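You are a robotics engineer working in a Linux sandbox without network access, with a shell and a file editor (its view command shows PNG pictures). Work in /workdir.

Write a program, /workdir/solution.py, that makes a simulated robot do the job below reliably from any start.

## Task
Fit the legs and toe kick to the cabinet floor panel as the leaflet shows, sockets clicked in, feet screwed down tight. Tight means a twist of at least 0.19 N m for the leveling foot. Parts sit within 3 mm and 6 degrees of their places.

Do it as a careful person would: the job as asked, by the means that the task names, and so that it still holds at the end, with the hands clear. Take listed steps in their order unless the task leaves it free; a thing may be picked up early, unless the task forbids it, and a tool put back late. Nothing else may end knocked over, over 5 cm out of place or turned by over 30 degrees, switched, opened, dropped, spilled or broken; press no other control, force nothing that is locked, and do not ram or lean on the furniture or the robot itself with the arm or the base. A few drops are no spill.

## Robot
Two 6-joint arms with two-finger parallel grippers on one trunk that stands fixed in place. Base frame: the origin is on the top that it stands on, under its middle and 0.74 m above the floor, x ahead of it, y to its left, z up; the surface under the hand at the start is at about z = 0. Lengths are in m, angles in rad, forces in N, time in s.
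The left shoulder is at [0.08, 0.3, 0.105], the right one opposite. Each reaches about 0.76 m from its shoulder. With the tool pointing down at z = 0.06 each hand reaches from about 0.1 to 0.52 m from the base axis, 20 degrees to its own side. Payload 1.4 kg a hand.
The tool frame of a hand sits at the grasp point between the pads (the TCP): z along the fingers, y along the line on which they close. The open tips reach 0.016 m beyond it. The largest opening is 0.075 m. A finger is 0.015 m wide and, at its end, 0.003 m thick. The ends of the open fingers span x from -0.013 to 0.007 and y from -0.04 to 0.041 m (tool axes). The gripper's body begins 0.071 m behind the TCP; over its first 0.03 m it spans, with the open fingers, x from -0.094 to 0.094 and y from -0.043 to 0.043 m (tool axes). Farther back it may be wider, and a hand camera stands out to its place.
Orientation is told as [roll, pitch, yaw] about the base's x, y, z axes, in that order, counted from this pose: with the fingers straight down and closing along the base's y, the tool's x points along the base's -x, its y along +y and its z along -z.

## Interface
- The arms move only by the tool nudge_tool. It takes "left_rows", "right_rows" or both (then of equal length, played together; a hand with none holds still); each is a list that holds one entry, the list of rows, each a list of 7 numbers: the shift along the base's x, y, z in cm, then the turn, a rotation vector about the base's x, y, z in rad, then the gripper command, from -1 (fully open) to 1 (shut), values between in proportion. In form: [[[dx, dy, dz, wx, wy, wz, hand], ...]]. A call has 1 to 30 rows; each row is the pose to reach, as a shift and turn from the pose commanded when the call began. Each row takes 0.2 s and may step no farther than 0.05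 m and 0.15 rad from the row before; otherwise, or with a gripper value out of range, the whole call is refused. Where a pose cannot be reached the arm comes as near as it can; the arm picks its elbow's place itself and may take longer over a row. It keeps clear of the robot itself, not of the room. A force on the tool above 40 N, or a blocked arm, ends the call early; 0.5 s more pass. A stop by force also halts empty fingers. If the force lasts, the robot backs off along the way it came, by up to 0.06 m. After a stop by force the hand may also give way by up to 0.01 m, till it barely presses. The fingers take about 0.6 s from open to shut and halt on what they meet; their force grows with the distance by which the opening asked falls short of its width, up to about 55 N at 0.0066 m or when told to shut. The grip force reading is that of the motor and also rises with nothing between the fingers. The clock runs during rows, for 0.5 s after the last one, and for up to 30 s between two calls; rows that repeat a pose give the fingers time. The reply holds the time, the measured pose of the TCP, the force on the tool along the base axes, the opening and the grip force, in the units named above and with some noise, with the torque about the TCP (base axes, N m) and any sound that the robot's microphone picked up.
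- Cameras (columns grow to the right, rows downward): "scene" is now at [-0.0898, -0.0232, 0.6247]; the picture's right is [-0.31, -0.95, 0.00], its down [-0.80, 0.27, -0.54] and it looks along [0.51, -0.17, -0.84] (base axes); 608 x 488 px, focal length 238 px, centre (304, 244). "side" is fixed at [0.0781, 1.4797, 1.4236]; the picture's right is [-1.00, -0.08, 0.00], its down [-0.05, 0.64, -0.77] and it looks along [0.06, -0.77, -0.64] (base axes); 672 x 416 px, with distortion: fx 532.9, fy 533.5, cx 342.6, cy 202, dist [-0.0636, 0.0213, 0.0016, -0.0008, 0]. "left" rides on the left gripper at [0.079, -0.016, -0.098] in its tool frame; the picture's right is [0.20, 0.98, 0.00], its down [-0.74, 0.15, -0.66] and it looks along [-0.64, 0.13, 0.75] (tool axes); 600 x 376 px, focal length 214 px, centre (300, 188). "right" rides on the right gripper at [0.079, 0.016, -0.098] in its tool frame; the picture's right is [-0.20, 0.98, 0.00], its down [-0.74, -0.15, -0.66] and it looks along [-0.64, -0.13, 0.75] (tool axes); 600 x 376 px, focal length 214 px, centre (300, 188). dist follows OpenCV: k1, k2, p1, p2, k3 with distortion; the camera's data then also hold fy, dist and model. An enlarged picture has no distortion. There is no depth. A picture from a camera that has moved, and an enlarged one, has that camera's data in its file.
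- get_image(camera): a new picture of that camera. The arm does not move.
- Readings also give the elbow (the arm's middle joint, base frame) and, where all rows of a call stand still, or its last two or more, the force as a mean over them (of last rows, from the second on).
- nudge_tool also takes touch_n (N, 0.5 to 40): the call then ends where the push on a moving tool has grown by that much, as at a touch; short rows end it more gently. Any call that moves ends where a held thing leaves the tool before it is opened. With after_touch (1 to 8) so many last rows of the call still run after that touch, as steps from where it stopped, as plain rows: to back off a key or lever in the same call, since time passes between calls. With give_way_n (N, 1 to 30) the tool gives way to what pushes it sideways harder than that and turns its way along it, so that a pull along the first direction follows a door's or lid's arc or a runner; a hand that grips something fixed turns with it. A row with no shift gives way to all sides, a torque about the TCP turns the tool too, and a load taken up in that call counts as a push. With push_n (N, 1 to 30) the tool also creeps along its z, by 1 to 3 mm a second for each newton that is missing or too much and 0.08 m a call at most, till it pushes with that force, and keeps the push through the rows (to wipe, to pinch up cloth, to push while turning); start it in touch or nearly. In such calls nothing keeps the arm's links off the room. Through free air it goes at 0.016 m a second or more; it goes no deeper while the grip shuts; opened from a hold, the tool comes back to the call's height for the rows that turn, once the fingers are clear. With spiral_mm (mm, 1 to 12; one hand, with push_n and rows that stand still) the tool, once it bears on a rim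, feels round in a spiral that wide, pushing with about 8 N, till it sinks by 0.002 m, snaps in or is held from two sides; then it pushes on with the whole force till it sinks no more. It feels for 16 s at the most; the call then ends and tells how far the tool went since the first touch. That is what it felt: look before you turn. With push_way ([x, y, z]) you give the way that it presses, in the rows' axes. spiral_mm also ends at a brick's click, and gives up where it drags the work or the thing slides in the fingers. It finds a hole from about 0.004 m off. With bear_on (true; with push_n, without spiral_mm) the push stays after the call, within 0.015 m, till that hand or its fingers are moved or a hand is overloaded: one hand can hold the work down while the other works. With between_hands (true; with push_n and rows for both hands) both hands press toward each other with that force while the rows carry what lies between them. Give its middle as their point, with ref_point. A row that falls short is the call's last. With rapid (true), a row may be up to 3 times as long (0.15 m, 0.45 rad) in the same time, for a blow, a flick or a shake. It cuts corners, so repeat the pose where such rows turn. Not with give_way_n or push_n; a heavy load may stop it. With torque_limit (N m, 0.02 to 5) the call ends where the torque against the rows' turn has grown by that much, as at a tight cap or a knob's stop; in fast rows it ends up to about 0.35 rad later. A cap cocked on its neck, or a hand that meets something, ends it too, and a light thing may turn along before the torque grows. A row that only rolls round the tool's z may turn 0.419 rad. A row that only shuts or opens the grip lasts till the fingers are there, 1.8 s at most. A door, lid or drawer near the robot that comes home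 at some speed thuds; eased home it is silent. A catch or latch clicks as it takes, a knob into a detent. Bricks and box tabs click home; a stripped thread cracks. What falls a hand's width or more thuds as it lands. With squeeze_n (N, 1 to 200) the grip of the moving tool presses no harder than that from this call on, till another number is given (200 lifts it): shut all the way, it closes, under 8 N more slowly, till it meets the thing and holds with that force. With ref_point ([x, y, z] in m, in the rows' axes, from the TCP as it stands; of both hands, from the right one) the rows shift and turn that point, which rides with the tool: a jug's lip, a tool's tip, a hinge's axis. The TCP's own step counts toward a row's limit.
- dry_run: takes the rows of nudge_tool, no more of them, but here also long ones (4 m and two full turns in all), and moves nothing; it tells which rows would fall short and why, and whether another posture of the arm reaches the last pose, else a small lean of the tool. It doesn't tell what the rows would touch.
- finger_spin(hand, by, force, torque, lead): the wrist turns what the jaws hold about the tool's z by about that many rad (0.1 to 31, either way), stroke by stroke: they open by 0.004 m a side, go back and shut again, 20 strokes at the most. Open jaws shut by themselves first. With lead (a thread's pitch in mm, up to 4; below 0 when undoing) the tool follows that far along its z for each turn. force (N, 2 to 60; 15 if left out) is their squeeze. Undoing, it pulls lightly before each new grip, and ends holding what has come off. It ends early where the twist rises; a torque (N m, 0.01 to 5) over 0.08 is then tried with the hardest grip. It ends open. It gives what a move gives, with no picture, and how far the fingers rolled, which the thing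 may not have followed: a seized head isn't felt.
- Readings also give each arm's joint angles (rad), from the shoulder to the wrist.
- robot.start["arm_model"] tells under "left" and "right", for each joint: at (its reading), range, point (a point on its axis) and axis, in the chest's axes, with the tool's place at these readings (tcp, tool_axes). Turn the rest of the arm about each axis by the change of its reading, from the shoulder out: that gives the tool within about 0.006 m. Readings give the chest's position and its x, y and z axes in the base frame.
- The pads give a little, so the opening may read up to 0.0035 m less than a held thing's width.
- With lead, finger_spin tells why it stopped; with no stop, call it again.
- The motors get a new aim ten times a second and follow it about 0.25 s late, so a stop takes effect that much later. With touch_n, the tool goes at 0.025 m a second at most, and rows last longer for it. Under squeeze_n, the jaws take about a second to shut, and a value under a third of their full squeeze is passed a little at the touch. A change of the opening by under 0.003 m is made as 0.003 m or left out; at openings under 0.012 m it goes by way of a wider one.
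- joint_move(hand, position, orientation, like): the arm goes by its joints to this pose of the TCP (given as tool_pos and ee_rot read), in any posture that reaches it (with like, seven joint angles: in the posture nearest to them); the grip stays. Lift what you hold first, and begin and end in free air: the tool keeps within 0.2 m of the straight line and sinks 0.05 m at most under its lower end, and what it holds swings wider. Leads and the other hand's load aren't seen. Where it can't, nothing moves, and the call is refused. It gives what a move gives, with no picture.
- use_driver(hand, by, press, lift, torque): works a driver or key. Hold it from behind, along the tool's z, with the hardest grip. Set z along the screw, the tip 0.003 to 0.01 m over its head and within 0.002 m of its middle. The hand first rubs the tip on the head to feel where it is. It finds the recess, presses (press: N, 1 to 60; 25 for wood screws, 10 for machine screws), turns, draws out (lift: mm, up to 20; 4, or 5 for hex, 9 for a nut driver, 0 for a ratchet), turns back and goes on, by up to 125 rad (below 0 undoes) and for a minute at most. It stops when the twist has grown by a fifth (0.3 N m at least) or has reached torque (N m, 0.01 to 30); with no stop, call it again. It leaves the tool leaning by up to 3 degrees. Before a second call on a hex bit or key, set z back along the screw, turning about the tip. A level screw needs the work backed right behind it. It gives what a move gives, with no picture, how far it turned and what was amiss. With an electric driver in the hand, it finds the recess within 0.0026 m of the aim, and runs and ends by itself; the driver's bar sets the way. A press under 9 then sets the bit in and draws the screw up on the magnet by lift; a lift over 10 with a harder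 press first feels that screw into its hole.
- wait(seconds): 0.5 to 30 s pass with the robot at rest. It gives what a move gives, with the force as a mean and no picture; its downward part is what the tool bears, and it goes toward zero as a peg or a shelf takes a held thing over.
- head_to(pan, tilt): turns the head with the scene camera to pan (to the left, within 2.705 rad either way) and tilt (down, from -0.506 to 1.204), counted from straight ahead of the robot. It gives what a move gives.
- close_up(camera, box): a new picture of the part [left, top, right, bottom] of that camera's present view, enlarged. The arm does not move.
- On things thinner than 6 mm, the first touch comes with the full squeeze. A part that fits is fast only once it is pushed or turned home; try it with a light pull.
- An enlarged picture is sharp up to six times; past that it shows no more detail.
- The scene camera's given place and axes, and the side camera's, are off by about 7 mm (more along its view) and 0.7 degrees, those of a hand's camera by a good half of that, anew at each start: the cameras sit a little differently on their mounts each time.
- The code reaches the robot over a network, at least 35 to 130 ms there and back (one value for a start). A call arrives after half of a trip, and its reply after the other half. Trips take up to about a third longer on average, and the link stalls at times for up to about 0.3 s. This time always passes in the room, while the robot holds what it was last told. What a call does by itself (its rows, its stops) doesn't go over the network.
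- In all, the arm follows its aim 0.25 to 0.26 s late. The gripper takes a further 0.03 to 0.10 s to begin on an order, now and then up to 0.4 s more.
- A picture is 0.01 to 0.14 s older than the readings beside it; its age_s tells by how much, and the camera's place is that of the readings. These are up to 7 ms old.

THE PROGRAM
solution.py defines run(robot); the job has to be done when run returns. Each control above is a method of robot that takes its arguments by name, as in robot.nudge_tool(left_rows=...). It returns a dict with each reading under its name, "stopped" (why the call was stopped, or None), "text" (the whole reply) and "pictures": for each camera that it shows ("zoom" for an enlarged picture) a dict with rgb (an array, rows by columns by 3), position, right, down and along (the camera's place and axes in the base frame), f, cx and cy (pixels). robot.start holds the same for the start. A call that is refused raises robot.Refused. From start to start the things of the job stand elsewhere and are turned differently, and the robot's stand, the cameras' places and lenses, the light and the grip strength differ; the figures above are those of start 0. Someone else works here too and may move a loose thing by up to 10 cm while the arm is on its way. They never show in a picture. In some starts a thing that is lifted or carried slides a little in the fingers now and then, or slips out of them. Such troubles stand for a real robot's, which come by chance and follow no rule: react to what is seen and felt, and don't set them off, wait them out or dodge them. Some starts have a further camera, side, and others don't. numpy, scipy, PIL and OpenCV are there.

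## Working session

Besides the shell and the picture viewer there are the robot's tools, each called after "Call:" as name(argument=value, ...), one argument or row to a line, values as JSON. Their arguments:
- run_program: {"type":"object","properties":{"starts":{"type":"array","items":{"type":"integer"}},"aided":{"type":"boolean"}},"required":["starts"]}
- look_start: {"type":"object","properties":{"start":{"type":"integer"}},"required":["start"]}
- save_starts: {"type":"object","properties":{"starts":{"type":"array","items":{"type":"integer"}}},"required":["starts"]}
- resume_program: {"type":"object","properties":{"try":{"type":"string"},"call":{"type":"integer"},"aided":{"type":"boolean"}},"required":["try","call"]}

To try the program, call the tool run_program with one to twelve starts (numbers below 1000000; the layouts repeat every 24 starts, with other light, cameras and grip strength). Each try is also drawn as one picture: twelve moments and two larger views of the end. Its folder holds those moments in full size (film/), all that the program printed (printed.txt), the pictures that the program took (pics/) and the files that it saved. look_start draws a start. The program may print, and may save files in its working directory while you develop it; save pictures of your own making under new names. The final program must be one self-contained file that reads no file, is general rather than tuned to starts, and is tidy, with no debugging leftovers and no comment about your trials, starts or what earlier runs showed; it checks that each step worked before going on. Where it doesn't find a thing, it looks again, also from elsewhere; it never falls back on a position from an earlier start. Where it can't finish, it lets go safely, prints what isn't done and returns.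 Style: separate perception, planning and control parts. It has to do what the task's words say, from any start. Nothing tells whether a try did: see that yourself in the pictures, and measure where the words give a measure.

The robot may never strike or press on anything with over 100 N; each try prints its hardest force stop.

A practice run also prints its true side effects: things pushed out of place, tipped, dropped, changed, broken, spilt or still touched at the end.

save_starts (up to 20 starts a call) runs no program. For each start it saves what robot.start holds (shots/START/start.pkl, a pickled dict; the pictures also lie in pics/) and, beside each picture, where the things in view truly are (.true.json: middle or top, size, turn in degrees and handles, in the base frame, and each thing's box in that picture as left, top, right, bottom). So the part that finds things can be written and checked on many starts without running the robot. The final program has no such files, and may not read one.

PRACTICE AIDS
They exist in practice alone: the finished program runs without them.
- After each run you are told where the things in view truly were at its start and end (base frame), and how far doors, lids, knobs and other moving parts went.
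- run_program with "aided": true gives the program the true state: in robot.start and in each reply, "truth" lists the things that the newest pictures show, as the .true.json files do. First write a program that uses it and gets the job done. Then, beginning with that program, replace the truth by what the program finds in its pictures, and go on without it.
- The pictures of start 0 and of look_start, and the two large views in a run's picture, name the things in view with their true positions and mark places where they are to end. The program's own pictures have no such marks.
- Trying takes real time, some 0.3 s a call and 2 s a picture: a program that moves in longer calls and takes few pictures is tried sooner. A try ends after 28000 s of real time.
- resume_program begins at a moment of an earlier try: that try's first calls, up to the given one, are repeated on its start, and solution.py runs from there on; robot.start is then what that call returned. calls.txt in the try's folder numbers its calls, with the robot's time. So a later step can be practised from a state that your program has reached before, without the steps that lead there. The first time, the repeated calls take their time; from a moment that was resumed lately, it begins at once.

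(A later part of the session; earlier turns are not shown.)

```bash
cd /workdir && cat src/55_scene.py src/60_planning.py
```

```text
# ======================================================================================
# Perception: the scene, and what one picture tells about it
# ======================================================================================

CELL = 0.04
CELLS = np.array(list(itertools.product(np.arange(-0.1, 0.66, CELL), np.arange(-0.7, 0.71, CELL), [0.0])))
FIT_FLOOR = variances([0.15 * MM] * 3, [0.12 * DEG] * 3)


def lying(sideways, turn):
    """The spread of a pose that rests on a level surface."""
    return variances(sideways, sideways, 0.3 * MM, 0.2 * DEG, 0.2 * DEG, turn)


class Scene:
    def __init__(self, start):
        self.estimate = Filter()
        self.arms = {hand: ArmModel(hand, start, self.estimate) for hand in HANDS}
        self.things = [Thing(kind, self.estimate) for kind in KINDS for _ in range(kind.count)]
        self.panel, self.board, self.leaflet = self.things[:3]
        self.fixtures = {}

    def all(self, kind):
        return [thing for thing in self.things if thing.kind is kind]

    def known(self):
        return [thing for thing in self.things if thing.known]

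    def missing(self):
        return [thing for thing in self.things if not thing.known]

    def bodies(self, but=()):
        """The shape and pose of everything on the table that is known."""
        return [(thing.shape, thing.frame) for thing in self.known() if thing not in but] + list(self.fixtures.values())

    def note_fixtures(self):
        """The posts' rack and the board's holders are where those parts are first seen to stand."""
        if self.board.known:
            self.fixtures.setdefault("holders", (HOLDERS, self.board.frame @ shift(z=-FIXTURE_FLOOR)))
        posts = self.all(POST)
        if all(post.known for post in posts):
            places = np.array([post.frame[:2, 3] for post in posts])
            along = np.linalg.svd(places - places.mean(axis=0))[2][0]
            self.fixtures.setdefault("rack", (RACK, shift(*places.mean(axis=0)) @ spin(np.arctan2(along[1], along[0]))))

    def blockers(self, arm, camera, but=None):
        """What may stand in a hand camera's sight: shapes, their poses in the camera's frame, and margins."""
        tool, view = inverse(arm.mount.value), inverse(camera)
        fingers = [(FINGERS[side], tool @ shift(y=side * arm.opening / 2), 1.5 * MM) for side in FINGERS]
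        bodies = [(shape, view @ frame, (-0.5 if shape is PANEL.shape else 1.0) * MM) for shape, frame in self.bodies([but])]
        return [(PALM, tool, 2 * MM)] + fingers + bodies

    def cells_in_sight(self, arm, camera, picture):
        """For each cell of the table, how much of a part on it would show, if it is near and steeply seen."""
        near = (length(CELLS - camera[:3, 3]) < 0.5) & (length(CELLS[:, :2] - camera[:2, 3]) < 1.7 * camera[2, 3])
        points = (CELLS[near, None] + np.vstack([ring(0.025, 0.02, 4), 0.04 * Z])).reshape(-1, 3)
        share = np.zeros(len(CELLS))
        shown = EdgeFit(picture, None, self.blockers(arm, camera)).unblocked(apply(inverse(camera), points))
        share[near] = shown.reshape(-1, 5).mean(axis=1)
        return share

    def is_free(self, point, room):
        return all(shape.distance(apply(inverse(frame), point))[0] > room for shape, frame in self.bodies())


class View:
    """One picture from a hand's camera."""

    def __init__(self, scene, hand, data):
        self.scene, self.arm, self.picture = scene, scene.arms[hand], Picture.of(data)
        self.arm.read(self.arm.chain.backward(camera_pose(data) @ inverse(self.arm.read_mount)))

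    @property
    def camera(self):
        return self.arm.frame @ self.arm.mount.value

    def fit(self, shape, thing=None, picture=None):
        return EdgeFit(picture or self.picture, shape, self.scene.blockers(self.arm, self.camera, thing))

    def predict(self, thing):
        return self.arm.camera().inverse() @ thing.belief()

    def prior(self, thing):
        belief = self.predict(thing)
        return belief.frame, self.scene.estimate.spread_of(belief)

    def accept(self, thing, match):
        thing.misses = 0
        self.scene.estimate.correct(lambda: self.predict(thing), match, FIT_FLOOR * (400 if thing.kind is LEAFLET else 1))

    def calibrate_mount(self):
        """The fingers show in every picture, and so tell how the camera sits on the hand."""
        eye = self.arm.read_mount[:3, 3]

        def predict():
            return self.arm.mount.belief().inverse() @ Belief(shift(*eye))

        fit = EdgeFit(self.picture, finger_edges(self.arm.opening, eye))
        match = fit.best(predict().frame, self.scene.estimate.spread_of(predict()))
        note("mount", self.arm.hand, match and match.quality)  #DEV
        if match and match.quality > 0.45:
            self.scene.estimate.correct(predict, match, variances([0.5 * MM] * 3, [0.2 * DEG] * 3))

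    def track(self, thing):
        """Refits a known thing.  Returns whether it was seen, or None if the picture can't tell."""
        frame, spread = self.prior(thing)
        fit, small = self.fit(thing.shape, thing), thing.shape.radius < 0.1
        size = self.picture.focal * thing.shape.radius / length(apply(frame, thing.shape.middle)[0])
        shown = len(fit.edges(frame, most=10 ** 4))
        if size < 15 or shown < (0.4 if small else 0.15) * len(thing.shape.edges_from(inverse(frame)[:3, 3])) or shown < 25:
            return None
        match = fit.best(frame, spread)
        seen = bool(match and match.quality > 0.36 and match.surprise < 30)
        note_fit("track", self, thing, match, seen)  #DEV
        if seen:
            self.accept(thing, match)
        else:
            thing.misses += 1
        return seen

    def track_all(self):
        """Refits the known things in the picture, the panel first and then from near to far."""
        eye = self.camera[:3, 3]
        order = sorted(self.scene.known(), key=lambda t: (t is not self.scene.panel, length(t.frame[:3, 3] - eye)))
        return {thing: self.track(thing) for thing in order if thing.kind is not LEAFLET}

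    def find_spin(self, thing):
        """Finds how a part is turned about its own axis, once its place is known."""
        frame = self.predict(thing).frame
        best, lead = self.fit(thing.kind.shape, thing).best_spin(frame, thing.kind.period)
        note("spin", thing.kind.name, round(lead, 3))  #DEV
        if lead > 0.035:
            turn = inverse(frame) @ best
            thing.pose.value, thing.spin_known = thing.pose.value @ turn, True
            axis = np.r_[0, 0, 0, thing.pose.value[:3, 2]]
            thing.loosen(np.outer(axis, axis) * (3 * DEG) ** 2)
            self.track(thing)

    def try_pose(self, thing, frame, spread):
        thing.put(None, frame, spread)
        match = self.fit(thing.shape, thing).best(*self.prior(thing))
        thing.put(None, None, 0 * spread)
        return match

    def adopt(self, thing, frame, spread, match):
        thing.put(None, frame, spread)
        self.accept(thing, match)
        note_fit("FOUND", self, thing, match, True)  #DEV

    def find_panel(self):
        panel, blue, spread = self.scene.panel, self.picture.blue_only(), lying(0.02, 6 * DEG)
        tries = []
        for frame in scan_label(blue, self.camera):
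            panel.put(None, frame, spread)
            guess, prior = self.prior(panel)
            rough = self.fit(PANEL.probe, panel, blue).best(guess, prior)
            if rough and rough.quality > 0.3:
                narrowed = np.linalg.inv(np.linalg.inv(prior) + 0.05 * rough.information)
                match = self.fit(PANEL.shape, panel).best(rough.frame, narrowed)
                tries += [(match, frame)] if match else []
                note_fit("try", self, panel, match, None)  #DEV
            panel.put(None, None, 0 * spread)
        match, frame = max(tries, key=lambda item: item[0].quality, default=(None, None))
        if match and match.quality > 0.55 and match.count > 150:
            self.adopt(panel, frame, spread, match)

    def find_long(self, thing, rails, least_quality, least_count):
        """Looks for a big thing along the picture's straight lines; one of its ends has to show as well."""
        def inside(point):
            return 0 < point[0] < 0.7 and abs(point[1]) < 0.7 and self.scene.is_free(point, 0.01)

        def plausible(frame):
            faces_robot = thing.kind is not LEAFLET or frame[:2, 0] @ frame[:2, 3] > 0.6 * length(frame[:2, 3])
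            spine = thing.shape.middle * (1, 0, 0.2) + np.outer(np.linspace(-0.17, 0.17, 7), Y)
            return faces_robot and all(self.scene.is_free(point, 0.005) for point in apply(frame, spine))

        spread = variances(0.015, 0.015, 0.5 * MM, 0.3 * DEG, 0.3 * DEG, 2.5 * DEG)
        fit, tries = self.fit(thing.shape), []
        for frame in itertools.islice(filter(plausible, scan_lines(fit, self.camera, rails, inside)[:40]), 6):
            match = self.try_pose(thing, frame, spread)
            note_fit("try", self, thing, match, None, frame)  #DEV
            if match and match.count >= least_count and match.quality > least_quality:
                edges = fit.edges(match.frame)
                ends = edges[abs(edges[:, 4]) < 0.5]
                if len(ends) >= 12 and self.picture.agreement(match.frame[None], ends, 1.0).mean() > 0.55:
                    tries.append((match, frame))
        if tries:
            match, frame = max(tries, key=lambda item: item[0].quality)
            self.adopt(thing, frame, spread, match)

    def colour_fits(self, kind, frame):
        """Clips are orange, feet are grey, and sockets and posts are black."""
        radius, height = {SOCKET: (0.018, SOCKET_HEIGHT), CLIP: (0.0225, 0.022), POST: (0.012, POST_SHOULDER),
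                          FOOT: (0.015, FOOT_HEIGHT)}[kind]
        red, green, blue = colour = self.picture.colour_at(apply(frame, ring(radius, height, 16)))
        around = self.picture.colour_at(apply(frame, ring(0.05, 0, 24)))
        orange, darkness = (red - green) / (red + green + 10), colour.mean() / (around.mean() + 1)
        self.colour = np.round([orange, darkness, (red - blue) / (red + blue + 10)], 2)  #DEV
        return orange > 0.17 if kind is CLIP else orange < 0.17 and (darkness > 0.55 if kind is FOOT else darkness < 1.5)

    def find_small(self, cells):
        spread, tries = lying(6 * MM, 0.5 * DEG), []
        for kind in (SOCKET, CLIP, POST, FOOT):
            blank = next((thing for thing in self.scene.missing() if thing.kind is kind), None)
            if blank is None:
                continue
            rests = [shift(z=FIXTURE_FLOOR if kind is POST else 0)]
            frames = scan_patches(self.fit(kind.probe), self.camera, rests, cells, CELL)
            frames = [frame for frame in frames if self.scene.is_free(apply(frame, kind.probe.middle), 0.015)]
            for frame in apart(frames, 0.012)[:8]:
                match = self.try_pose(blank, frame, spread)
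                if match and match.count > 50 and self.colour_fits(kind, match.frame):
                    tries.append((match, frame, kind))
                note_fit("try", self, blank, match, getattr(self, "colour", None), frame)  #DEV
        for match, frame, kind in sorted(tries, key=lambda item: -item[0].quality):
            blank = next((thing for thing in self.scene.missing() if thing.kind is kind), None)
            if blank and match.quality > 0.53 and self.scene.is_free(apply(frame, kind.probe.middle), 0.015):
                self.adopt(blank, frame, spread, match)
                if kind is CLIP:
                    self.find_spin(blank)

    def find_missing(self):
        """Looks for all that is not known yet, and returns which cells were searched."""
        scene = self.scene
        if not scene.panel.known:
            self.find_panel()
        if not scene.panel.known:
            self.find_long(scene.panel, [(shift(x), PANEL_TOP) for x in (-0.12, 0.12)], 0.68, 170)
        if not scene.board.known:
            rest = shift(BOARD_THICKNESS / 2, 0, FIXTURE_FLOOR)
            self.find_long(scene.board, [(rest, FIXTURE_FLOOR + BOARD_HEIGHT)], 0.68, 130)
        if scene.leaflet.known and self.track(scene.leaflet) is False:
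            scene.leaflet.forget()
        if scene.panel.known and not scene.leaflet.known:
            self.find_long(scene.leaflet, [(pose(), 0.002)], 0.68, 70)
        in_sight = scene.cells_in_sight(self.arm, self.camera, self.picture)
        self.find_small(CELLS[in_sight > 0.3])
        return in_sight > 0.9


def apart(frames, distance):
    kept = []
    for frame in frames:
        if all(length(frame[:3, 3] - other[:3, 3]) > distance for other in kept):
            kept.append(frame)
    return kept


# ======================================================================================
# Planning: free space, paths and viewpoints
# ======================================================================================

FAR = 0.05
TRAVEL_MARGIN = 0.018
JOINT_WEIGHTS = np.array([1.0, 1.0, 1.0, 0.5, 0.5, 0.3])


def link_spheres(joints):
    """Spheres along the upper arm, the forearm and the wrist."""
    spans = [(1, 2, (0.5, 0.75, 1.0), 0.04), (2, 3, (0.2, 0.4, 0.6, 0.8, 1.0), 0.04), (3, 4, (0.5, 1.0), 0.04)]
    centres = [(1 - t) * joints[..., a, :] + t * joints[..., b, :] for a, b, ts, _ in spans for t in ts]
    return np.stack(centres, axis=-2), np.array([radius for _, _, ts, radius in spans for _ in ts])


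def arm_spheres(arm, postures, on_tool):
    tools, joints = arm.frames(postures)
    centres, radii = link_spheres(joints)
    return np.concatenate([centres, apply(tools, on_tool[:, :3])], axis=-2), np.r_[radii, on_tool[:, 3]]


class Space:
    """The room that one arm has, with its fingers this far apart and perhaps with a load in them."""

    def __init__(self, scene, hand, opening, load=None, but=(), extra=(), alone=False):
        self.arm, self.on_tool = scene.arms[hand], hand_spheres(opening)
        if load:
            skin = apply(load.pose.value, load.shape.skin())
            self.on_tool = np.vstack([self.on_tool, np.c_[skin, np.zeros(len(skin))]])
        self.bodies = [(shape, pose()) for shape in (TABLE, SURROUNDINGS, MAST)] + list(extra)
        self.bodies += scene.bodies(but=[load, *but])
        self.bases = [arm.base.value for arm in scene.arms.values()]
        other = next(arm for arm in scene.arms.values() if arm is not self.arm)
        self.other = None if alone else arm_spheres(other, other.angles, hand_spheres(other.opening)[-24:])

    def clearances(self, postures):
        """For each posture, the gap to each body, counted up to FAR."""
        centres, radii = arm_spheres(self.arm, postures, self.on_tool)
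        gaps = [self.gap(shape, frame, centres, radii) for shape, frame in self.bodies]
        gaps += [self.gap(ARM_BASE, frame, centres[:, 8:], radii[8:]) for frame in self.bases]
        gaps.append(self.sphere_gap(centres[:, 10:], radii[10:], centres[:, :2], radii[:2]))
        if self.other:
            gaps.append(self.sphere_gap(centres, radii, self.other[0][None], self.other[1] + 0.01))
        return np.minimum(np.transpose(gaps), FAR)

    @staticmethod
    def gap(shape, frame, centres, radii):
        near = length(centres - apply(frame, shape.middle)) < shape.radius + radii + FAR
        gaps = np.full(near.shape, FAR + radii.max())
        if near.any():
            gaps[near] = shape.distance(apply(inverse(frame), centres[near]))
        return (gaps - radii).min(axis=1)

    @staticmethod
    def sphere_gap(centres, radii, others, other_radii):
        gaps = [(length(centres - others[:, k:k + 1]) - radii).min(axis=1) - radius for k, radius in enumerate(other_radii)]
        return np.min(gaps, axis=0)

    def path(self, goal, random):
        """Postures that lead from the present one to the goal, by straight moves of the joints."""
        ends = np.array([self.arm.angles, goal])
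        end_gaps, end_tools = self.clearances(ends), self.arm.frames(ends)[0]

        def free(postures, margin):
            away = length(self.arm.frames(postures)[0][:, None, :3, 3] - end_tools[:, :3, 3])
            needed = np.minimum(margin, (end_gaps - 1.5 * MM + 0.15 * away[..., None]).min(axis=1))
            return np.all(self.clearances(postures) >= needed, axis=1)

        def free_between(a, b, margin):
            return free(np.linspace(a, b, 3 + int(length((b - a) * JOINT_WEIGHTS) / 0.03)), margin).all()

        if free_between(*ends, TRAVEL_MARGIN):
            return [goal]
        for margin, count in ((TRAVEL_MARGIN, 400), (TRAVEL_MARGIN, 1500), (0.6 * TRAVEL_MARGIN, 3000)):
            nodes = self.detours(ends, count, random)
            nodes = np.vstack([ends, nodes[free(nodes, margin + 3 * MM)][:250]])
            route = shortest_route(nodes, lambda a, b: free_between(a, b, margin))
            if route:
                return route
        raise Setback("no free path")

    def detours(self, ends, count, random):
        """Reachable postures scattered round the straight way, mostly above it."""
        between = ends[0] + np.clip(random.uniform(-0.2, 1.2, (count, 1)), 0, 1) * (ends[1] - ends[0])
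        tools = self.arm.frames(between)[0]
        scatter = random.normal(size=(count, 6)) * (0.07, 0.07, 0.05, 0.2, 0.2, 0.5) + (0, 0, 0.05, 0, 0, 0)
        scatter *= random.uniform(0.3, 1.3, (count, 1))
        postures = self.arm.postures(pose(rot(scatter[:, 3:]) @ tools[:, :3, :3], tools[:, :3, 3] + scatter[:, :3]))
        return postures[self.arm.chain.slack(postures) > 0.08]


def shortest_route(nodes, is_free):
    """The shortest chain from the first node to the second, testing only the links that it would use."""
    costs = length((nodes[:, None] - nodes) * JOINT_WEIGHTS) ** 1.3 + 0.15
    tested = set()
    for _ in range(500):
        before = dijkstra(costs, indices=0, return_predecessors=True)[1]
        if before[1] < 0:
            break
        route = [1]
        while route[0]:
            route.insert(0, before[route[0]])
        for link in zip(route, route[1:]):
            if link not in tested and not is_free(*nodes[list(link)]):
                costs[link] = costs[link[::-1]] = np.inf
                break
            tested.add(link)
        else:
            return list(nodes[route[1:]])
    return None


def tool_over(arm, bearing, reach, height, tilt=0.0, roll=0.0):
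    """Tool poses in polar terms about the arm's base; the tilt leans the fingers outward."""
    place = pose(rot(-np.multiply.outer(tilt, Y)), np.multiply.outer(reach, X) + np.multiply.outer(height, Z))
    return arm.stand @ spin(bearing) @ place @ spin(roll) @ pose(TOOL_DOWN)


def best_viewpoints(scene, hand, picture, wanted, random):
    """Postures from which the hand's camera shows the most of the wanted cells, best first, with their worth."""
    arm = scene.arms[hand]
    draws = random.uniform((-1.9, 0.12, 0.15, -0.1, -1.7), (1.9, 0.33, 0.26, 0.7, 1.7), (900, 5))
    postures = arm.postures(tool_over(arm, *draws.T))
    postures = postures[arm.chain.slack(postures) > 0.1]
    space = Space(scene, hand, MAX_OPENING, extra=[(UNSEEN, pose())], alone=True)
    postures = postures[space.clearances(postures).min(axis=1) > TRAVEL_MARGIN]
    cameras = arm.frames(postures)[0] @ arm.mount.value
    points = apply(inverse(cameras), CELLS + 0.025 * Z)
    columns, rows = np.moveaxis(picture.pixels(points) / picture.size, -1, 0)
    clear_of_fingers = (rows < 0.42) | (abs(columns - 0.5) > 0.3) & (rows < 0.7)
    steep = length(CELLS[:, :2] - cameras[:, None, :2, 3]) < 1.5 * cameras[:, None, 2, 3]
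    sharp = np.clip((0.5 - length(points)) / 0.12, 0, 1)
    effort = 1 + 0.15 * length((postures - arm.angles) * JOINT_WEIGHTS)
    likely = np.argsort(-((picture.shows(points, 25) * clear_of_fingers * steep * sharp) @ wanted) / effort)[:12]
    return [((scene.cells_in_sight(arm, cameras[k], picture) > 0.9) * sharp[k] @ wanted / effort[k], postures[k])
            for k in likely]
```

```bash
cd /workdir && cat src/65_grips.py src/70_control.py src/80_job.py
```

```text
# ======================================================================================
# Planning: grips and hand-overs
# ======================================================================================

PAD = np.array([-0.003, 0.0, 0.006])
LEANS = np.arange(-40, 41, 10) * DEG


def jaw_opening(kind):
    return min(MAX_OPENING, kind.width + 0.024)


def grips_on(kind):
    """Tool poses in the part's frame, by turn about its axis and by lean, and what each costs in itself."""
    turns = np.array([-90, 90] if kind is BOARD else range(0, 360, 10)) * DEG
    leaning = pose(rot(np.outer(LEANS, Y)) @ TOOL_DOWN) @ shift(*-PAD)
    grips = shift(z=kind.grip_height) @ spin(turns)[:, None] @ leaning
    spheres = hand_spheres(kind.width + 0.004)
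    gaps = (kind.shape.distance(apply(grips, spheres[:, :3])) - spheres[:, 3]).min(axis=-1)
    return grips, np.where(gaps > 0, (LEANS / (25 * DEG)) ** 2, np.inf)


GRIPS = {kind: grips_on(kind) for kind in KINDS if kind.width}


def pose_costs(space, tools, rise):
    """How awkward it is to come straight down to each of these tool poses; infinite if it can't be done."""
    flat = tools.reshape(-1, 4, 4)
    postures = space.arm.postures(raised(flat, np.array([[0], [0.5], [1]]) * rise))
    slack = space.arm.chain.slack(postures).min(axis=0)
    costs, reached = np.full(len(flat), np.inf), slack > 0.06
    if reached.any():
        gaps = space.clearances(postures[:, reached].reshape(-1, 6)).reshape(3, reached.sum(), -1).min(axis=0)
        cramped = np.sum(np.maximum(0, 1 - gaps / 0.02) ** 2, axis=1)
        strained = np.maximum(0, 1 - slack[reached] / 0.45) ** 2
        effort = length((postures[2, reached] - space.arm.angles) * JOINT_WEIGHTS)
        costs[reached] = np.where(gaps.min(axis=1) > 1 * MM, 4 * cramped + 3 * strained + 0.5 * effort, np.inf)
    return costs.reshape(tools.shape[:-2])


def grip_costs(scene, hand, thing, frame, any_turn=False):
    """The cost of each grip on a part at this pose; with any_turn, at the best of the poses that look the same."""
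    kind, (grips, _) = thing.kind, GRIPS[thing.kind]
    space = Space(scene, hand, jaw_opening(kind), but=[thing], alone=True)
    costs = pose_costs(space, frame @ grips, kind.rise)
    if any_turn:
        stride = int(round(kind.period / (2 * np.pi) * len(grips)))
        costs = np.min([np.roll(costs, k, axis=0) for k in range(0, len(grips), stride)], axis=0)
    return costs


class Carry:
    """One hand takes a part with this grip and brings it to the goal: its seat, or a stop on the way."""

    def __init__(self, hand, thing, goal, costs, final=True, further=0.0):
        grips, own = GRIPS[thing.kind]
        costs = costs + own
        self.hand, self.thing, self.goal, self.final = hand, thing, goal, final
        self.grip, self.cost = grips.reshape(-1, 4, 4)[costs.argmin()], costs.min() + further


def plan_carry(scene, hand, thing, goal, final=True):
    costs = grip_costs(scene, hand, thing, thing.frame)
    if np.isfinite(costs).any():
        costs = costs + grip_costs(scene, hand, thing, goal, any_turn=True)
    return Carry(hand, thing, goal, costs, final)


def free_spots(scene, thing, hands):
    """Places on the table or the panel where a part can stand clear of all else, the handiest first."""
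    spots = np.array(list(itertools.product(np.arange(0.1, 0.5, 0.02), np.arange(-0.5, 0.5, 0.02), [0.0])))
    on_panel = apply(inverse(scene.panel.frame), spots)
    over = np.all(abs(on_panel[:, :2]) < (0.12 - 0.03, 0.19 - 0.03), axis=1)
    over &= length(on_panel[:, None, :2] - HOLES).min(axis=1) > 0.055
    spots[over, 2] = PANEL_TOP
    bodies = scene.bodies(but=[thing]) + [(MAST, pose())] + [(ARM_BASE, arm.base.value) for arm in scene.arms.values()]
    room = np.min([np.where(over & (shape is PANEL.shape), 1.0, shape.distance(apply(inverse(frame), spots + 0.01 * Z)))
                   for shape, frame in bodies], axis=0)
    reach = np.max([length(spots[:, :2] - scene.arms[hand].chain.base) for hand in hands], axis=0)
    order = np.argsort(np.maximum(reach, 0.3) - np.minimum(room, 0.09))
    return apart([shift(*spot) for spot in spots[order][room[order] > 0.055][:150]], 0.035)


def plan_hand_over(scene, thing, goal):
    """A carry to a stop from which a hand, most often the other one, can take the part on to the goal."""
    own = GRIPS[thing.kind][1]
    takes = {hand: grip_costs(scene, hand, thing, thing.frame) for hand in HANDS}
    gives = {hand: grip_costs(scene, hand, thing, goal, any_turn=True) + own for hand in HANDS}
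    options = []
    for first, second in itertools.product(HANDS, HANDS):
        if np.isinf(takes[first]).all() or np.isinf(gives[second]).all():
            continue
        for spot in free_spots(scene, thing, (first, second))[:4]:
            puts, retakes = (grip_costs(scene, hand, thing, spot) for hand in (first, second))
            for k in range(len(own)):
                onward = (np.roll(retakes, -k, axis=0) + gives[second]).min()
                stop = spot @ spin(2 * np.pi * k / len(own))
                options.append(Carry(first, thing, stop, takes[first] + np.roll(puts, -k, axis=0), False, onward))
    return min(options, key=lambda carry: carry.cost, default=None)


def plan_fitting(scene, things, goal):
    """The best first carry for bringing one of these parts to the goal."""
    direct = min((plan_carry(scene, hand, thing, goal) for hand in HANDS for thing in things), key=lambda c: c.cost)
    if np.isfinite(direct.cost):
        return direct
    for thing in sorted(things, key=lambda thing: length(thing.frame[:3, 3] - goal[:3, 3])):
        carry = plan_hand_over(scene, thing, goal) if thing.kind is not BOARD else None
        if carry and np.isfinite(carry.cost):
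            return carry
    raise Setback(f"no hand can bring a {things[0].kind.name} to its place")


def best_turn(scene, hand, thing, goal):
    """Of the turns that leave a held part looking the same at its goal, the one that the arm makes best."""
    turns = spin(np.arange(0, 2 * np.pi - 1e-6, thing.kind.period))
    space = Space(scene, hand, jaw_opening(thing.kind), but=[thing], alone=True)
    costs = pose_costs(space, goal @ turns @ inverse(thing.pose.value), thing.kind.rise)
    if np.isinf(costs).all():
        raise Setback(f"the {thing.kind.name} can't be set down with this grip")
    return turns[costs.argmin()]


# ======================================================================================
# Control: one arm
# ======================================================================================

class Arm:
    """Moves one arm.  Joint friction keeps each joint behind its aim, so the aim leads the wanted posture."""

    LEAD = np.array([0.003, 0.011, 0.010, 0.010, 0.005, 0.004])

    def __init__(self, robot, scene, hand):
        self.robot, self.scene, self.hand, self.model = robot, scene, hand, scene.arms[hand]
        self.chain, self.aim = self.model.chain, self.model.angles
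        self.grip, self.load, self.reply = -1.0, None, robot.start
        self.random = np.random.default_rng(0)

    @property
    def force(self):
        return np.array(self.reply[self.hand + "_contact_force"])

    def take(self, reply):
        rotation = Rotation.from_euler("xyz", reply[self.hand + "_ee_rot"]).as_matrix() @ TOOL_DOWN
        self.model.read(self.chain.backward(pose(rotation, reply[self.hand + "_tool_pos"])))
        self.reply, self.model.opening = reply, reply[self.hand + "_width"]

    def send(self, aims, grips=None, **options):
        """Plays one row per aim.  Returns why the robot stopped early, if it did."""
        grips = np.broadcast_to(self.grip if grips is None else grips, len(aims))
        for first in range(0, len(aims), 30):
            batch = slice(first, first + 30)
            steps = difference(self.chain.forward(aims[batch]), self.chain.forward(self.aim)) * np.repeat([100, 1], 3)
            self.take(self.robot.nudge_tool(**{self.hand + "_rows": [np.c_[steps, grips[batch]].tolist()]}, **options))
            self.aim, self.grip = aims[batch][-1], grips[batch][-1]
            note_move(self, options)  #DEV
            if self.reply["stopped"]:
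                self.aim = self.model.angles
                return self.reply["stopped"]
        return None

    def aims_along(self, postures, pace):
        """Aims that take the joints through the postures, with the tool moving at most this far in a row."""
        path, lead = [self.aim[None]], self.aim - self.model.angles
        for last, posture in zip([self.model.angles, *postures], postures):
            lead = np.where(abs(posture - last) > 0.001, np.sign(posture - last) * self.LEAD, lead)
            path.append(np.linspace(last, posture, 12) + lead)
        path = np.vstack(path)
        tools = self.chain.forward(path)
        steps = difference(tools[1:], tools[:-1])
        rows = np.maximum(length(steps[:, :3]) / pace, length(steps[:, 3:]) / 0.14)
        rows[::12] = np.maximum(length(steps[::12, :3]) / 0.045, length(steps[::12, 3:]) / 0.14)
        rows = np.r_[0, np.cumsum(rows + 1e-6)]
        return np.transpose([np.interp(np.linspace(0, rows[-1], int(rows[-1]) + 2)[1:], rows, joint) for joint in path.T])

    def follow(self, postures, pace=0.035, grips=None, **options):
        before = np.vstack([self.model.angles, postures])[-2]
        stopped = self.send(self.aims_along(postures, pace), grips, **options)
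        if not stopped:
            moved, lead = self.model.angles - before, self.aim - self.model.angles
            usual = np.sign(moved) * self.LEAD
            self.aim = self.model.angles + np.where(abs(moved) > 0.015, np.clip(lead, usual - 0.004, usual + 0.004), lead)
        return stopped

    def travel(self, goal, extra=(), opening=None):
        """Goes round the obstacles to a posture."""
        width = max(self.model.opening, opening or 0)
        route = Space(self.scene, self.hand, width, self.load, extra=extra).path(goal, self.random)
        for via in route:
            self.insist(self.follow([via], grips=None if opening is None else grip_command(opening)))

    @staticmethod
    def insist(stopped):
        if stopped:
            raise Setback(stopped)

    def line(self, tool):
        """Postures along the straight way of the tool to a pose."""
        start = self.model.frame
        step = difference(tool, start)
        shares = np.linspace(0, 1, 2 + int(length(step[:3]) / 0.015 + length(step[3:]) / 0.2))[1:]
        postures = self.model.postures(nudged(start, np.outer(shares, step)))
        if self.chain.slack(postures).min() < -0.1 or not np.isfinite(postures).all():
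            raise Setback("out of reach")
        return postures

    def move(self, tool, pace=0.015, within=None, **options):
        """Moves the tool straight to a pose, and corrects the move till it is within so much of it."""
        self.insist(self.follow(self.line(tool), pace, **options))
        for _ in range(3 if within else 0):
            miss = difference(tool, self.model.frame)
            if length(miss[:2]) < within and abs(miss[2]) < 2 * within and length(miss[3:]) < 0.8 * DEG:
                break
            self.insist(self.follow(self.line(tool), pace))

    def set_grip(self, command, **options):
        self.insist(self.send(np.array([self.aim] * 2), command, **options))

    def look(self, zoom_on=None):
        """A picture from this hand's camera; enlarged, if points in the room are given to zoom on."""
        if zoom_on is None:
            return View(self.scene, self.hand, self.robot.get_image(camera=self.hand)["pictures"][self.hand])
        whole = self.robot.start["pictures"][self.hand]
        size = np.array(whole["rgb"].shape[1::-1])
        points = apply(inverse(self.model.frame @ self.model.mount.value), zoom_on)
        pixels = points[:, :2] / points[:, 2:] * whole["f"] + (whole["cx"], whole["cy"])
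        half = size / 2 * np.clip(((np.ptp(pixels, axis=0) + 20) / size).max(), 0.3, 1.0)
        middle = np.clip((pixels.min(axis=0) + pixels.max(axis=0)) / 2, half, size - half)
        box = np.r_[middle - half, middle + half].astype(int).tolist()
        return View(self.scene, self.hand, self.robot.close_up(camera=self.hand, box=box)["pictures"]["zoom"])


def grip_command(opening):
    return float(np.clip(1 - 2 * opening / MAX_OPENING, -1, 1))


# ======================================================================================
# The job
# ======================================================================================

class Seat:
    """Where a part belongs: on the panel at this offset, or at this offset from the part in another seat."""

    def __init__(self, kind, offset, depth, under=None):
        self.kind, self.offset, self.depth, self.under, self.part = kind, offset, depth, under, None

    @property
    def on_panel(self):
        return self.offset if self.under is None else self.under.part.pose.value @ self.offset


def leaflet_steps():
    """The seats, step by step in the leaflet's order."""
    flange = PANEL_TOP + SOCKET_FLANGE_TOP - SOCKET_SPIGOT
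    sockets = [Seat(SOCKET, shift(*hole, PANEL_TOP - SOCKET_SPIGOT), SOCKET_SPIGOT) for hole in HOLES]
    clips = [Seat(CLIP, shift(*hole, flange), SOCKET_HEIGHT - SOCKET_FLANGE_TOP) for hole in HOLES[:2]]
    posts = [Seat(POST, shift(z=SOCKET_HEIGHT - POST_SPIGOT), POST_SPIGOT, socket) for socket in sockets]
    board = [Seat(BOARD, shift(HOLES[0][0] + CLIP_SLOT, 0, flange + CLIP_FLOOR), CLIP_HEIGHT - CLIP_FLOOR)]
    feet = [Seat(FOOT, shift(z=POST_SHOULDER), POST_HEIGHT - POST_SHOULDER, post) for post in posts]
    return [sockets, clips, posts, board, feet]


class Job:
    def __init__(self, robot):
        self.scene, self.steps = Scene(robot.start), leaflet_steps()
        self.arms = {hand: Arm(robot, self.scene, hand) for hand in HANDS}
        self.random = np.random.default_rng(0)
        for hand in HANDS:
            view = View(self.scene, hand, robot.start["pictures"][hand])
            view.calibrate_mount()
        self.picture = view.picture

    # ---- finding things

    def survey(self, wanted, tries):
        """Looks over the wanted cells from ever new viewpoints till nothing is missing."""
        scene = self.scene
        for _ in range(tries):
            kinds = {thing.kind for thing in scene.missing()}
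            if not kinds:
                break
            fellows = [length(CELLS - thing.frame[:3, 3]) for thing in scene.known() if thing.kind in kinds]
            likely = 1 + 4 * np.exp(-(np.min(fellows + [np.ones(len(CELLS))], axis=0) / 0.18) ** 2)
            options = [(worth, hand, posture) for hand in HANDS
                       for worth, posture in best_viewpoints(scene, hand, self.picture, wanted[hand] * likely, self.random)]
            for _, hand, posture in sorted(options, key=lambda option: -option[0]):
                try:
                    self.arms[hand].travel(posture, extra=[(UNSEEN, pose())], opening=MAX_OPENING)
                except Setback:
                    continue
                view = self.arms[hand].look()
                view.track_all()
                searched = view.find_missing()
                for looker in HANDS:
                    wanted[looker][searched] *= 0.15 if looker == hand else 0.4
                note_scene(scene)  #DEV
                break

    def first_survey(self):
        reach = {hand: length(CELLS[:, :2] - self.scene.arms[hand].chain.base) for hand in HANDS}
        shared = np.all([distance < 0.55 for distance in reach.values()], axis=0)
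        ahead = np.clip(0.3 + CELLS[:, 0] / 0.15, 0.1, 1) * np.clip((0.75 - abs(CELLS[:, 1])) / 0.3, 0, 1)
        self.survey({hand: ahead * (reach[hand] < 0.52) * (1.0 + shared) for hand in HANDS}, 16)
        self.scene.note_fixtures()

    def inspect(self, arm, thing, closely=True):
        """Looks at a part that the hand is about to take."""
        seen = arm.look().track_all()[thing]
        if closely:
            view = arm.look(zoom_on=apply(thing.frame, thing.shape.corners))
            seen = view.track(thing) or seen
            if seen and not thing.spin_known:
                view.find_spin(thing)
        if not seen:
            raise Setback(f"the {thing.kind.name} is not where it was")

    # ---- carrying

    def park(self, arm):
        side = np.sign(arm.chain.base[1])
        posture = arm.model.postures(tool_over(arm.model, side * 50 * DEG, 0.2, 0.2, 20 * DEG))
        if length(arm.model.angles - posture) > 0.1:
            arm.travel(posture)

    def pick(self, carry):
        arm, thing, kind = self.arms[carry.hand], carry.thing, carry.thing.kind
        self.park(next(other for other in self.arms.values() if other is not arm))
        arm.travel(arm.model.postures(raised(thing.frame @ carry.grip, kind.rise)), opening=jaw_opening(kind))
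        self.inspect(arm, thing)
        carry = plan_carry(self.scene, carry.hand, thing, carry.goal)
        if np.isinf(carry.cost):
            raise Setback(f"no grip on the {kind.name}")
        hover = raised(thing.frame @ carry.grip, kind.rise)
        if length(difference(hover, arm.model.frame) * np.repeat([1, 0.05], 3)) > 0.012:
            arm.travel(arm.model.postures(hover))
        arm.move(raised(thing.frame @ carry.grip, 0.35 * kind.rise))
        self.inspect(arm, thing, closely=False)
        arm.move(thing.frame @ carry.grip, within=1.0 * MM)
        arm.set_grip(1.0)
        note("gripped", arm.model.opening, kind.width)  #DEV
        if not -5 * MM < arm.model.opening - kind.width < 2 * MM:
            raise Setback(f"the fingers missed the {kind.name}")
        spread = variances(1.5 * MM, 0.5 * MM, 1.5 * MM, 1 * DEG, 2 * DEG, 3 * DEG)
        thing.put(arm.model, centred(inverse(arm.model.frame) @ thing.frame, kind), spread)
        arm.load = thing
        arm.move(raised(arm.model.frame, kind.rise))

    def look_at_load(self, arm, closely):
        """Refits the held part, which may have slid in the fingers, and what lies below it."""
        thing = arm.load
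        thing.loosen(variances(0.5 * MM, 0.1 * MM, 0.5 * MM, 0.2 * DEG, 1 * DEG, 0.5 * DEG))
        seen = arm.look().track_all()[thing]
        if closely:
            corners = apply(thing.frame, thing.shape.corners)
            seen = arm.look(zoom_on=np.vstack([corners, corners - 0.03 * Z])).track_all()[thing] or seen
        if not seen:
            raise Setback(f"the {thing.kind.name} doesn't sit in the fingers as it did")

    def bring_over(self, arm, goal, height):
        """Brings the held part to stand this high above the pose that goal() gives."""
        thing = arm.load
        turn = best_turn(self.scene, arm.hand, thing, goal())

        def tool(above):
            return raised(goal() @ turn, above) @ inverse(thing.pose.value)

        arm.travel(arm.model.postures(tool(thing.kind.rise)))
        self.look_at_load(arm, closely=True)
        arm.move(tool(height), within=1.0 * MM)
        self.look_at_load(arm, closely=True)
        arm.move(tool(height), within=0.6 * MM)
        note("over", 1e3 * difference(thing.frame, raised(goal() @ turn, height)))  #DEV
        return turn

    def let_go(self, arm, parent, frame, spread):
        thing = arm.load
        arm.set_grip(grip_command(jaw_opening(thing.kind)))
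        arm.load = None
        thing.put(parent, frame, spread)
        arm.move(raised(arm.model.frame, thing.kind.rise))

    def set_down(self, arm, stop):
        thing = arm.load
        turn = self.bring_over(arm, lambda: stop, 6 * MM)
        arm.follow(arm.line(raised(arm.model.frame, -0.016)), 0.003, touch_n=4)
        self.let_go(arm, None, shift(*thing.frame[:2, 3], stop[2, 3]) @ spin(heading(thing.frame)), lying(1.5 * MM, 2 * DEG))

    def fit(self, seat):
        panel = self.scene.panel
        while True:
            loose = [thing for thing in self.scene.all(seat.kind) if thing.known and not thing.fitted]
            carry = plan_fitting(self.scene, loose, panel.frame @ seat.on_panel)
            note("CARRY", carry.hand, seat.kind.name, carry.thing.frame[:3, 3], carry.goal[:3, 3], carry.final, carry.cost, rotvec(carry.grip[:3, :3] @ TOOL_DOWN) / DEG)  #DEV
            arm = self.arms[carry.hand]
            self.pick(carry)
            if carry.final:
                break
            self.set_down(arm, carry.goal)
        turn = self.bring_over(arm, lambda: panel.frame @ seat.on_panel, seat.depth + 4 * MM)
        checkpoint(self, arm=arm, seat=seat, turn=turn)  #DEV
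        self.push_home(arm, seat, turn)

    def push_home(self, arm, seat, turn):
        thing, panel = arm.load, self.scene.panel
        for force in (5, 15, 25):
            arm.follow(arm.line(raised(arm.model.frame, -0.07)), 0.005, touch_n=force)
            note("pushed", force, 1e3 * difference(thing.frame, panel.frame @ seat.on_panel @ turn))  #DEV
        self.let_go(arm, panel, seat.on_panel @ turn, variances([0.5 * MM] * 3, [0.5 * DEG] * 2, 2 * DEG))
        thing.fitted, seat.part = True, thing
        arm.look().track_all()

    def assemble(self):
        for step in self.steps:
            for seat in step:
                if seat.part is None:
                    checkpoint(self)  #DEV
                    self.fit(seat)


def centred(frame, kind):
    """The pose in the tool's frame that a part takes when the closing pads square and centre it."""
    if kind is BOARD:
        normal = frame[:3, 0] * np.sign(frame[1, 0])
        turn = np.cross(normal, Y)
    else:
        turn = np.cross(frame[:3, 2], frame[:3, 2] * (1, 0, 1))
    held_at = apply(frame, kind.grip_height * Z)[0] * (1, 0, 1)
    return pose(rot(turn) @ frame[:3, :3], held_at) @ shift(z=-kind.grip_height)


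def run(robot):
    robot = Logged(robot)  #DEV
    job = Job(robot)
    job.first_survey()
    job.assemble()
```

```bash
cd /workdir && cat dev/hooks.py dev/x.py dev/k1.py dev/ed.py dev/mock.py dev/v.py dev/ld.py show.sh; ls runs; du -sh runs shots
```

```text
# ---------------- dev hooks ----------------
import pickle, time
class DEVS: out=None; truth=[]; n=0; draw=None; t0=time.time(); log=None
class Logged:
    def __init__(s,robot):
        s.r=robot; s.start=robot.start; s.Refused=robot.Refused; DEVS.t0=time.time()
        DEVS.log=open('log.pkl','wb'); DEVS.out=open('out.txt','w'); s.dump('start',{},robot.start,0)
        np.set_printoptions(precision=2,suppress=True,linewidth=190)
    def dump(s,name,kw,r,dt):
        d=dict(r); d['pictures']={c:{k:(v if k!='rgb' else cv2.imencode('.jpg',v,[1,97,cv2.IMWRITE_JPEG_SAMPLING_FACTOR,cv2.IMWRITE_JPEG_SAMPLING_FACTOR_444])[1]) for k,v in p.items()} for c,p in (r.get('pictures') or {}).items()}
        if r.get('truth'): DEVS.truth=r['truth']
        pickle.dump((DEVS.n,name,kw,d,dt),DEVS.log); DEVS.log.flush()
    def __getattr__(s,name):
        if name.startswith('__') or name=='r': raise AttributeError(name)
        def f(**kw):
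            t=time.time(); DEVS.n+=1; r=getattr(s.r,name)(**kw); s.dump(name,kw,r,time.time()-t); return r
        return f
def note(*a): print("[%d %.0fs]"%(DEVS.n,time.time()-DEVS.t0),*a,file=DEVS.out,flush=True)
NAMES={'floor panel':('base floor','cabinet floor panel')}
def truth_of(kind,frame):
    c=apply(frame,kind.shape.middle)[0]
    ts=[t for t in DEVS.truth if t['name'] in NAMES.get(kind.name,(kind.name,))]
    if not ts: return ''
    t=min(ts,key=lambda t:length(np.array(t['centre'])-c))
    return 'err %s yaw %.1f tilt %s/%.1f'%(np.round(1e3*(c-t['centre']),1),wrapped(heading(frame)/DEG-90-t['yaw'],min(180,kind.period/DEG)),t.get('tilt'),lean(frame)/DEG)
def note_fit(tag,view,thing,m,extra,frame=None):
    if m is None: return note('   ',tag,thing.kind.name,None)
    W=view.camera@m.frame
    if tag!='try' or m.quality>0.35: note('   ',tag,thing.kind.name,'q %.2f n %d s %.1f'%(m.quality,m.count,m.surprise),'d %.2f'%length(m.frame[:3,3]),np.round(1e3*W[:3,3]).astype(int),extra,truth_of(thing.kind,W))
    if DEVS.draw: DEVS.draw(tag,view,thing,m,extra)
def note_scene(scene):
    note('missing',[t.kind.name for t in scene.missing()])
def note_move(arm,opt):
    r=arm.reply; h=arm.hand
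    note('  move',h,'t %.1f'%r['t'],'tool',np.round(1e3*arm.model.frame[:3,3],1),'lead',np.round(1e3*(arm.aim-arm.model.angles)).astype(int),'F',arm.force,'T',r[h+'_ft_torque'],'w',r[h+'_width'],opt or '',('STOP '+r['stopped'][11:75]) if r['stopped'] else '',*[l for l in r['text'].split('\n') if not l.startswith(('left','right','chest','head','t:','stopped','truth'))])
def _names():
    g=globals(); d={id(v):k for k,v in g.items() if isinstance(v,(type,Kind,Shape)) and getattr(v,'__module__',None)==Kind.__module__}
    return d
def checkpoint(job,**more):
    names=_names()
    class P(pickle.Pickler):
        def persistent_id(s,o):
            if isinstance(o,Logged): return 'ROBOT'
            if isinstance(o,Picture): return 'PICTURE'
            return names.get(id(o))
    with open('ck_%d.pkl'%DEVS.n,'wb') as f: P(f).dump((job,more,DEVS.n,job.arms['left'].robot.start['pictures']['left']['f']))
    note('checkpoint',DEVS.n,list(more))
def restore(robot,run,n):
    start=pickle.load(open('/workdir/runs/%s/log.pkl'%run,'rb'))[3]
    for p in start['pictures'].values(): p['rgb']=cv2.imdecode(p['rgb'],1)
    class R:
        def __getattr__(s,k): return start if k=='start' else getattr(robot,k)
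    lg=Logged(R())
    class U(pickle.Unpickler):
        def persistent_load(s,k): return lg if k=='ROBOT' else Picture.of(start['pictures']['right']) if k=='PICTURE' else globals()[k]
    job,more,DEVS.n,_=U(open('/workdir/runs/%s/ck_%d.pkl'%(run,n),'rb')).load()
    return job,more
def wrench(arm):
    h=arm.hand; W=np.r_[arm.reply[h+'_contact_force'],arm.reply[h+'_ft_torque']]
    tool,axes,joints=arm.chain.frames(arm.model.angles); J=np.c_[np.cross(axes,tool[:3,3]-joints),axes]
    return J@W
def true_near(kind,p):
    ts=[t for t in DEVS.truth if t['name'] in NAMES.get(kind.name,(kind.name,))]
    return min(ts,key=lambda t:length(np.array(t['centre'])-p)) if ts else None
def run(robot):
    job,m=restore(robot,'012_start1',179); arm,seat,turn=m['arm'],m['seat'],m['turn']; thing=arm.load; panel=job.scene.panel
    def rel(): note('      rel',1e3*difference(thing.frame,panel.frame@seat.on_panel@turn),true_near(thing.kind,thing.frame[:3,3]))
    arm.follow(arm.line(raised(arm.model.frame,-.006)),.004); rel()
    arm.send(np.array([arm.aim]*3),push_n=12,spiral_mm=4,push_way=[0,0,-1]); rel(); note(arm.reply['text'][-400:])
    arm.look().track_all(); rel()
    arm.follow(arm.line(raised(arm.model.frame,-.03)),.005,touch_n=15); rel()
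    arm.send(np.array([arm.aim]*2)); rel()
    arm.send(np.array([arm.aim]*15),push_n=20,push_way=[0,0,-1]); rel(); note(arm.reply['text'][-400:])
    arm.follow(arm.line(raised(arm.model.frame,-.005)),.005,touch_n=1); rel()
    arm.follow(arm.line(raised(arm.model.frame,.01)),.005,touch_n=3); rel()
    arm.send(np.array([arm.aim]*2)); rel()
    arm.look().track_all(); rel()
import sys,glob,pickle
from ld import *
exec(''.join(open(f).read() for f in sorted(glob.glob('/workdir/src/[1-3]*.py'))))
def series(run,h):
    L=load(run,False); st=L[0][3]; ch=Chain(st['arm_model'][h],st['chest position']); out=[]
    for n,name,kw,r,dt in L[1:]:
        if name=='nudge_tool' and h+'_rows' in kw:
            T=pose(Rotation.from_euler('xyz',r[h+'_ee_rot']).as_matrix()@TOOL_DOWN,r[h+'_tool_pos']); q=ch.backward(T)
            tool,axes,joints=ch.frames(q); J=np.c_[np.cross(axes,tool[:3,3]-joints),axes]
            out.append(dict(n=n,q=q,J=J,W=np.r_[r[h+'_contact_force'],r[h+'_ft_torque']],row=np.array(kw[h+'_rows'][0][-1]),r=r,kw=kw,joints=joints,T=T))
    return ch,out
if __name__=='__main__':
    ch,S=series('013_start1','left'); s=S[8]; print(s['n'],s['J'],s['joints'],s['T'][:3,3],s['W'],s['q'],s['r']['left_joint angles'],sep='\n')
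    lead=np.array([19,71,58,-105,41,9])*1e-3
    print('W from K', np.linalg.solve(s['J'],-np.array([80,80,80,10,10,10])*lead), np.linalg.solve(s['J'],-np.array([80,80,80,40,10,10])*lead))
    print(np.linalg.solve(s['J'],-np.array([80,80,80,5,5,5])*lead))
def rep(f,*pairs):
    import glob
    p=glob.glob('/workdir/src/%s*'%f)[0] if not f.startswith('/') else f; s=open(p).read()
    for a,b in zip(pairs[::2],pairs[1::2]):
        assert s.count(a)==1,(s.count(a),a)
        s=s.replace(a,b)
    open(p,'w').write(s)
def cut(f,start,end,new):
    import glob
    p=glob.glob('/workdir/src/%s*'%f)[0]; s=open(p).read()
    assert s.count(start)==1,(s.count(start),start)
    a=s.index(start); b=s.index(end,a+1) if end else len(s)
    open(p,'w').write(s[:a]+new+s[b:])
# planning-only rehearsal on the saved starts
import sys,glob,json,pickle
from ld import *
exec(''.join(open(f).read() for f in sorted(glob.glob('/workdir/src/*.py'))+['/workdir/dev/hooks.py']))
def checkpoint(*a,**k): pass
def note_move(*a): pass
class FakeView:
    def __init__(s,sc): s.sc=sc
    def track_all(s): return {t:True for t in s.sc.things}
    def track(s,t): return True
    def find_spin(s,t): t.spin_known=True
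class FR:
    def __init__(s,st): s.start=st
STAT=dict(rows=0,calls=0)
def follow(self,postures,pace=0.035,grips=None,**o):
    aims=self.aims_along(postures,pace); T=self.chain.forward(np.vstack([self.aim,aims])); d=difference(T[1:],T[:-1])
    assert length(d[:,:3]).max()<.05 and length(d[:,3:]).max()<.15,(length(d[:,:3]).max(),length(d[:,3:]).max())
    STAT['rows']+=len(aims); STAT['calls']+=1
    self.aim=aims[-1]; self.model.angles=postures[-1]
    if grips is not None: self.model.opening=(1-grips)/2*.075
def set_grip(self,c,**o):
    near=min((t for t in self.scene.known() if t.kind.width),key=lambda t:length(apply(t.frame,t.kind.grip_height*Z)[0]-self.model.frame[:3,3]))
    self.model.opening=near.kind.width if c>.99 else (1-c)/2*.075
Arm.follow=follow; Arm.set_grip=set_grip; Arm.look=lambda s,zoom_on=None: FakeView(s.scene)
def push_home(self,arm,seat,turn):
    thing,panel=arm.load,self.scene.panel
    arm.move(panel.frame@seat.on_panel@turn@inverse(thing.pose.value))
    self.let_go(arm,panel,seat.on_panel@turn,np.zeros((6,6))); thing.fitted,seat.part=True,thing
Job.push_home=push_home
def make(s):
    st=pickle.load(open(f'/workdir/shots/{s}/start.pkl','rb')); job=Job(FR(st)); sc=job.scene; th={}
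    for f in glob.glob(f'/workdir/shots/{s}/pics/*.true.json'):
        for t in json.load(open(f))['things']: th[(t['name'],tuple(t['centre']))]=t
    post0=min(k[1] for k in th if k[0]=='leg post')
    for t in th.values():
        k={'cabinet floor panel':PANEL,'base floor':PANEL,'cabinet base leaflet':LEAFLET}.get(t['name']) or next((k for k in KINDS if k.name==t['name']),None)
        b=next((x for x in sc.missing() if x.kind is k),None)
        if b is None: continue
        b.put(None,shift(*t['centre'])@spin((t['yaw']+90)*DEG)@shift(*-k.shape.middle),np.zeros((6,6))); b.spin_known=True
    if not sc.panel.known: sc.panel.put(None,shift(post0[0]+.09,post0[1]+.255),np.zeros((6,6)))
    if not sc.leaflet.known: sc.leaflet.put(None,sc.panel.frame@shift(.19),np.zeros((6,6)))
    sc.note_fixtures(); return job
if __name__=='__main__':
  for s in map(int,sys.argv[2:]):
    DEVS.out=sys.stdout if sys.argv[1]=='v' else open('/tmp/mock.txt','w')
    job=make(s); t=time.time(); STAT.update(rows=0,calls=0); miss=[t.kind.name for t in job.scene.missing()]
    try: job.assemble(); res='ok'
    except Setback as e: res='SETBACK '+str(e)
    DEVS.out.flush(); print(s,miss,res,sum(x.part is not None for st in job.steps for x in st),STAT,'%.0fs'%(time.time()-t))
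import sys; from ld import *
L=load(sys.argv[1]); ns=[int(a) for a in sys.argv[3:]]
P=[(e[0],list(e[3]['pictures'].values())[0]['rgb']) for e in L if e[1] in('get_image','close_up') and (not ns or e[0] in ns)]
c=int(sys.argv[2]); mont([p[1] for p in P],c,scale=min(1,2.7/c),labels=[p[0] for p in P])
import pickle, cv2, numpy as np, glob
np.set_printoptions(precision=4,suppress=True,linewidth=160)
def load(run,decode=True):
    out=[]; f=open(glob.glob(f'/workdir/runs/{run}/log.pkl')[0],'rb')
    while True:
        try: e=pickle.load(f)
        except Exception: break
        if decode:
            for p in e[3]['pictures'].values(): p['rgb']=cv2.imdecode(p['rgb'],1)
        out.append(e)
    return out
def mont(ims,cols,out='/workdir/pics/a.png',scale=1,labels=None):
    ims=[cv2.resize(i,None,fx=scale,fy=scale,interpolation=cv2.INTER_AREA if scale<1 else cv2.INTER_CUBIC) for i in ims]
    ims=[i if i.ndim==3 else np.dstack([i]*3) for i in ims]
    h=max(i.shape[0] for i in ims); w=max(i.shape[1] for i in ims)
    W=np.zeros((h*((len(ims)+cols-1)//cols),w*cols,3),np.uint8)
    for j,i in enumerate(ims):
        W[j//cols*h:j//cols*h+i.shape[0],j%cols*w:j%cols*w+i.shape[1]]=i
        if labels: cv2.putText(W,str(labels[j]),(j%cols*w+3,j//cols*h+14),0,0.5,(255,255,0),1)
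    cv2.imwrite(out,W[...,::-1])
#!/bin/bash
grep -vE "${2:-track}" runs/$1/out.txt | sed "s/'name': //; s/'size': \[[^]]*\], //; s/move left/L/; s/move right/R/; s/'foot_top_z'/z/; s/the force on the tool changed by as m.*asked//;s/  */ /g" | cut -c1-${3:-260}
003_start1
005_start1
005_start3
005_start7
006_start1
007_start1
008_start1
009_start1
009_start2
010_start1
011_start1
012_start1
013_start1
014_start1
171M	runs
96M	shots
```

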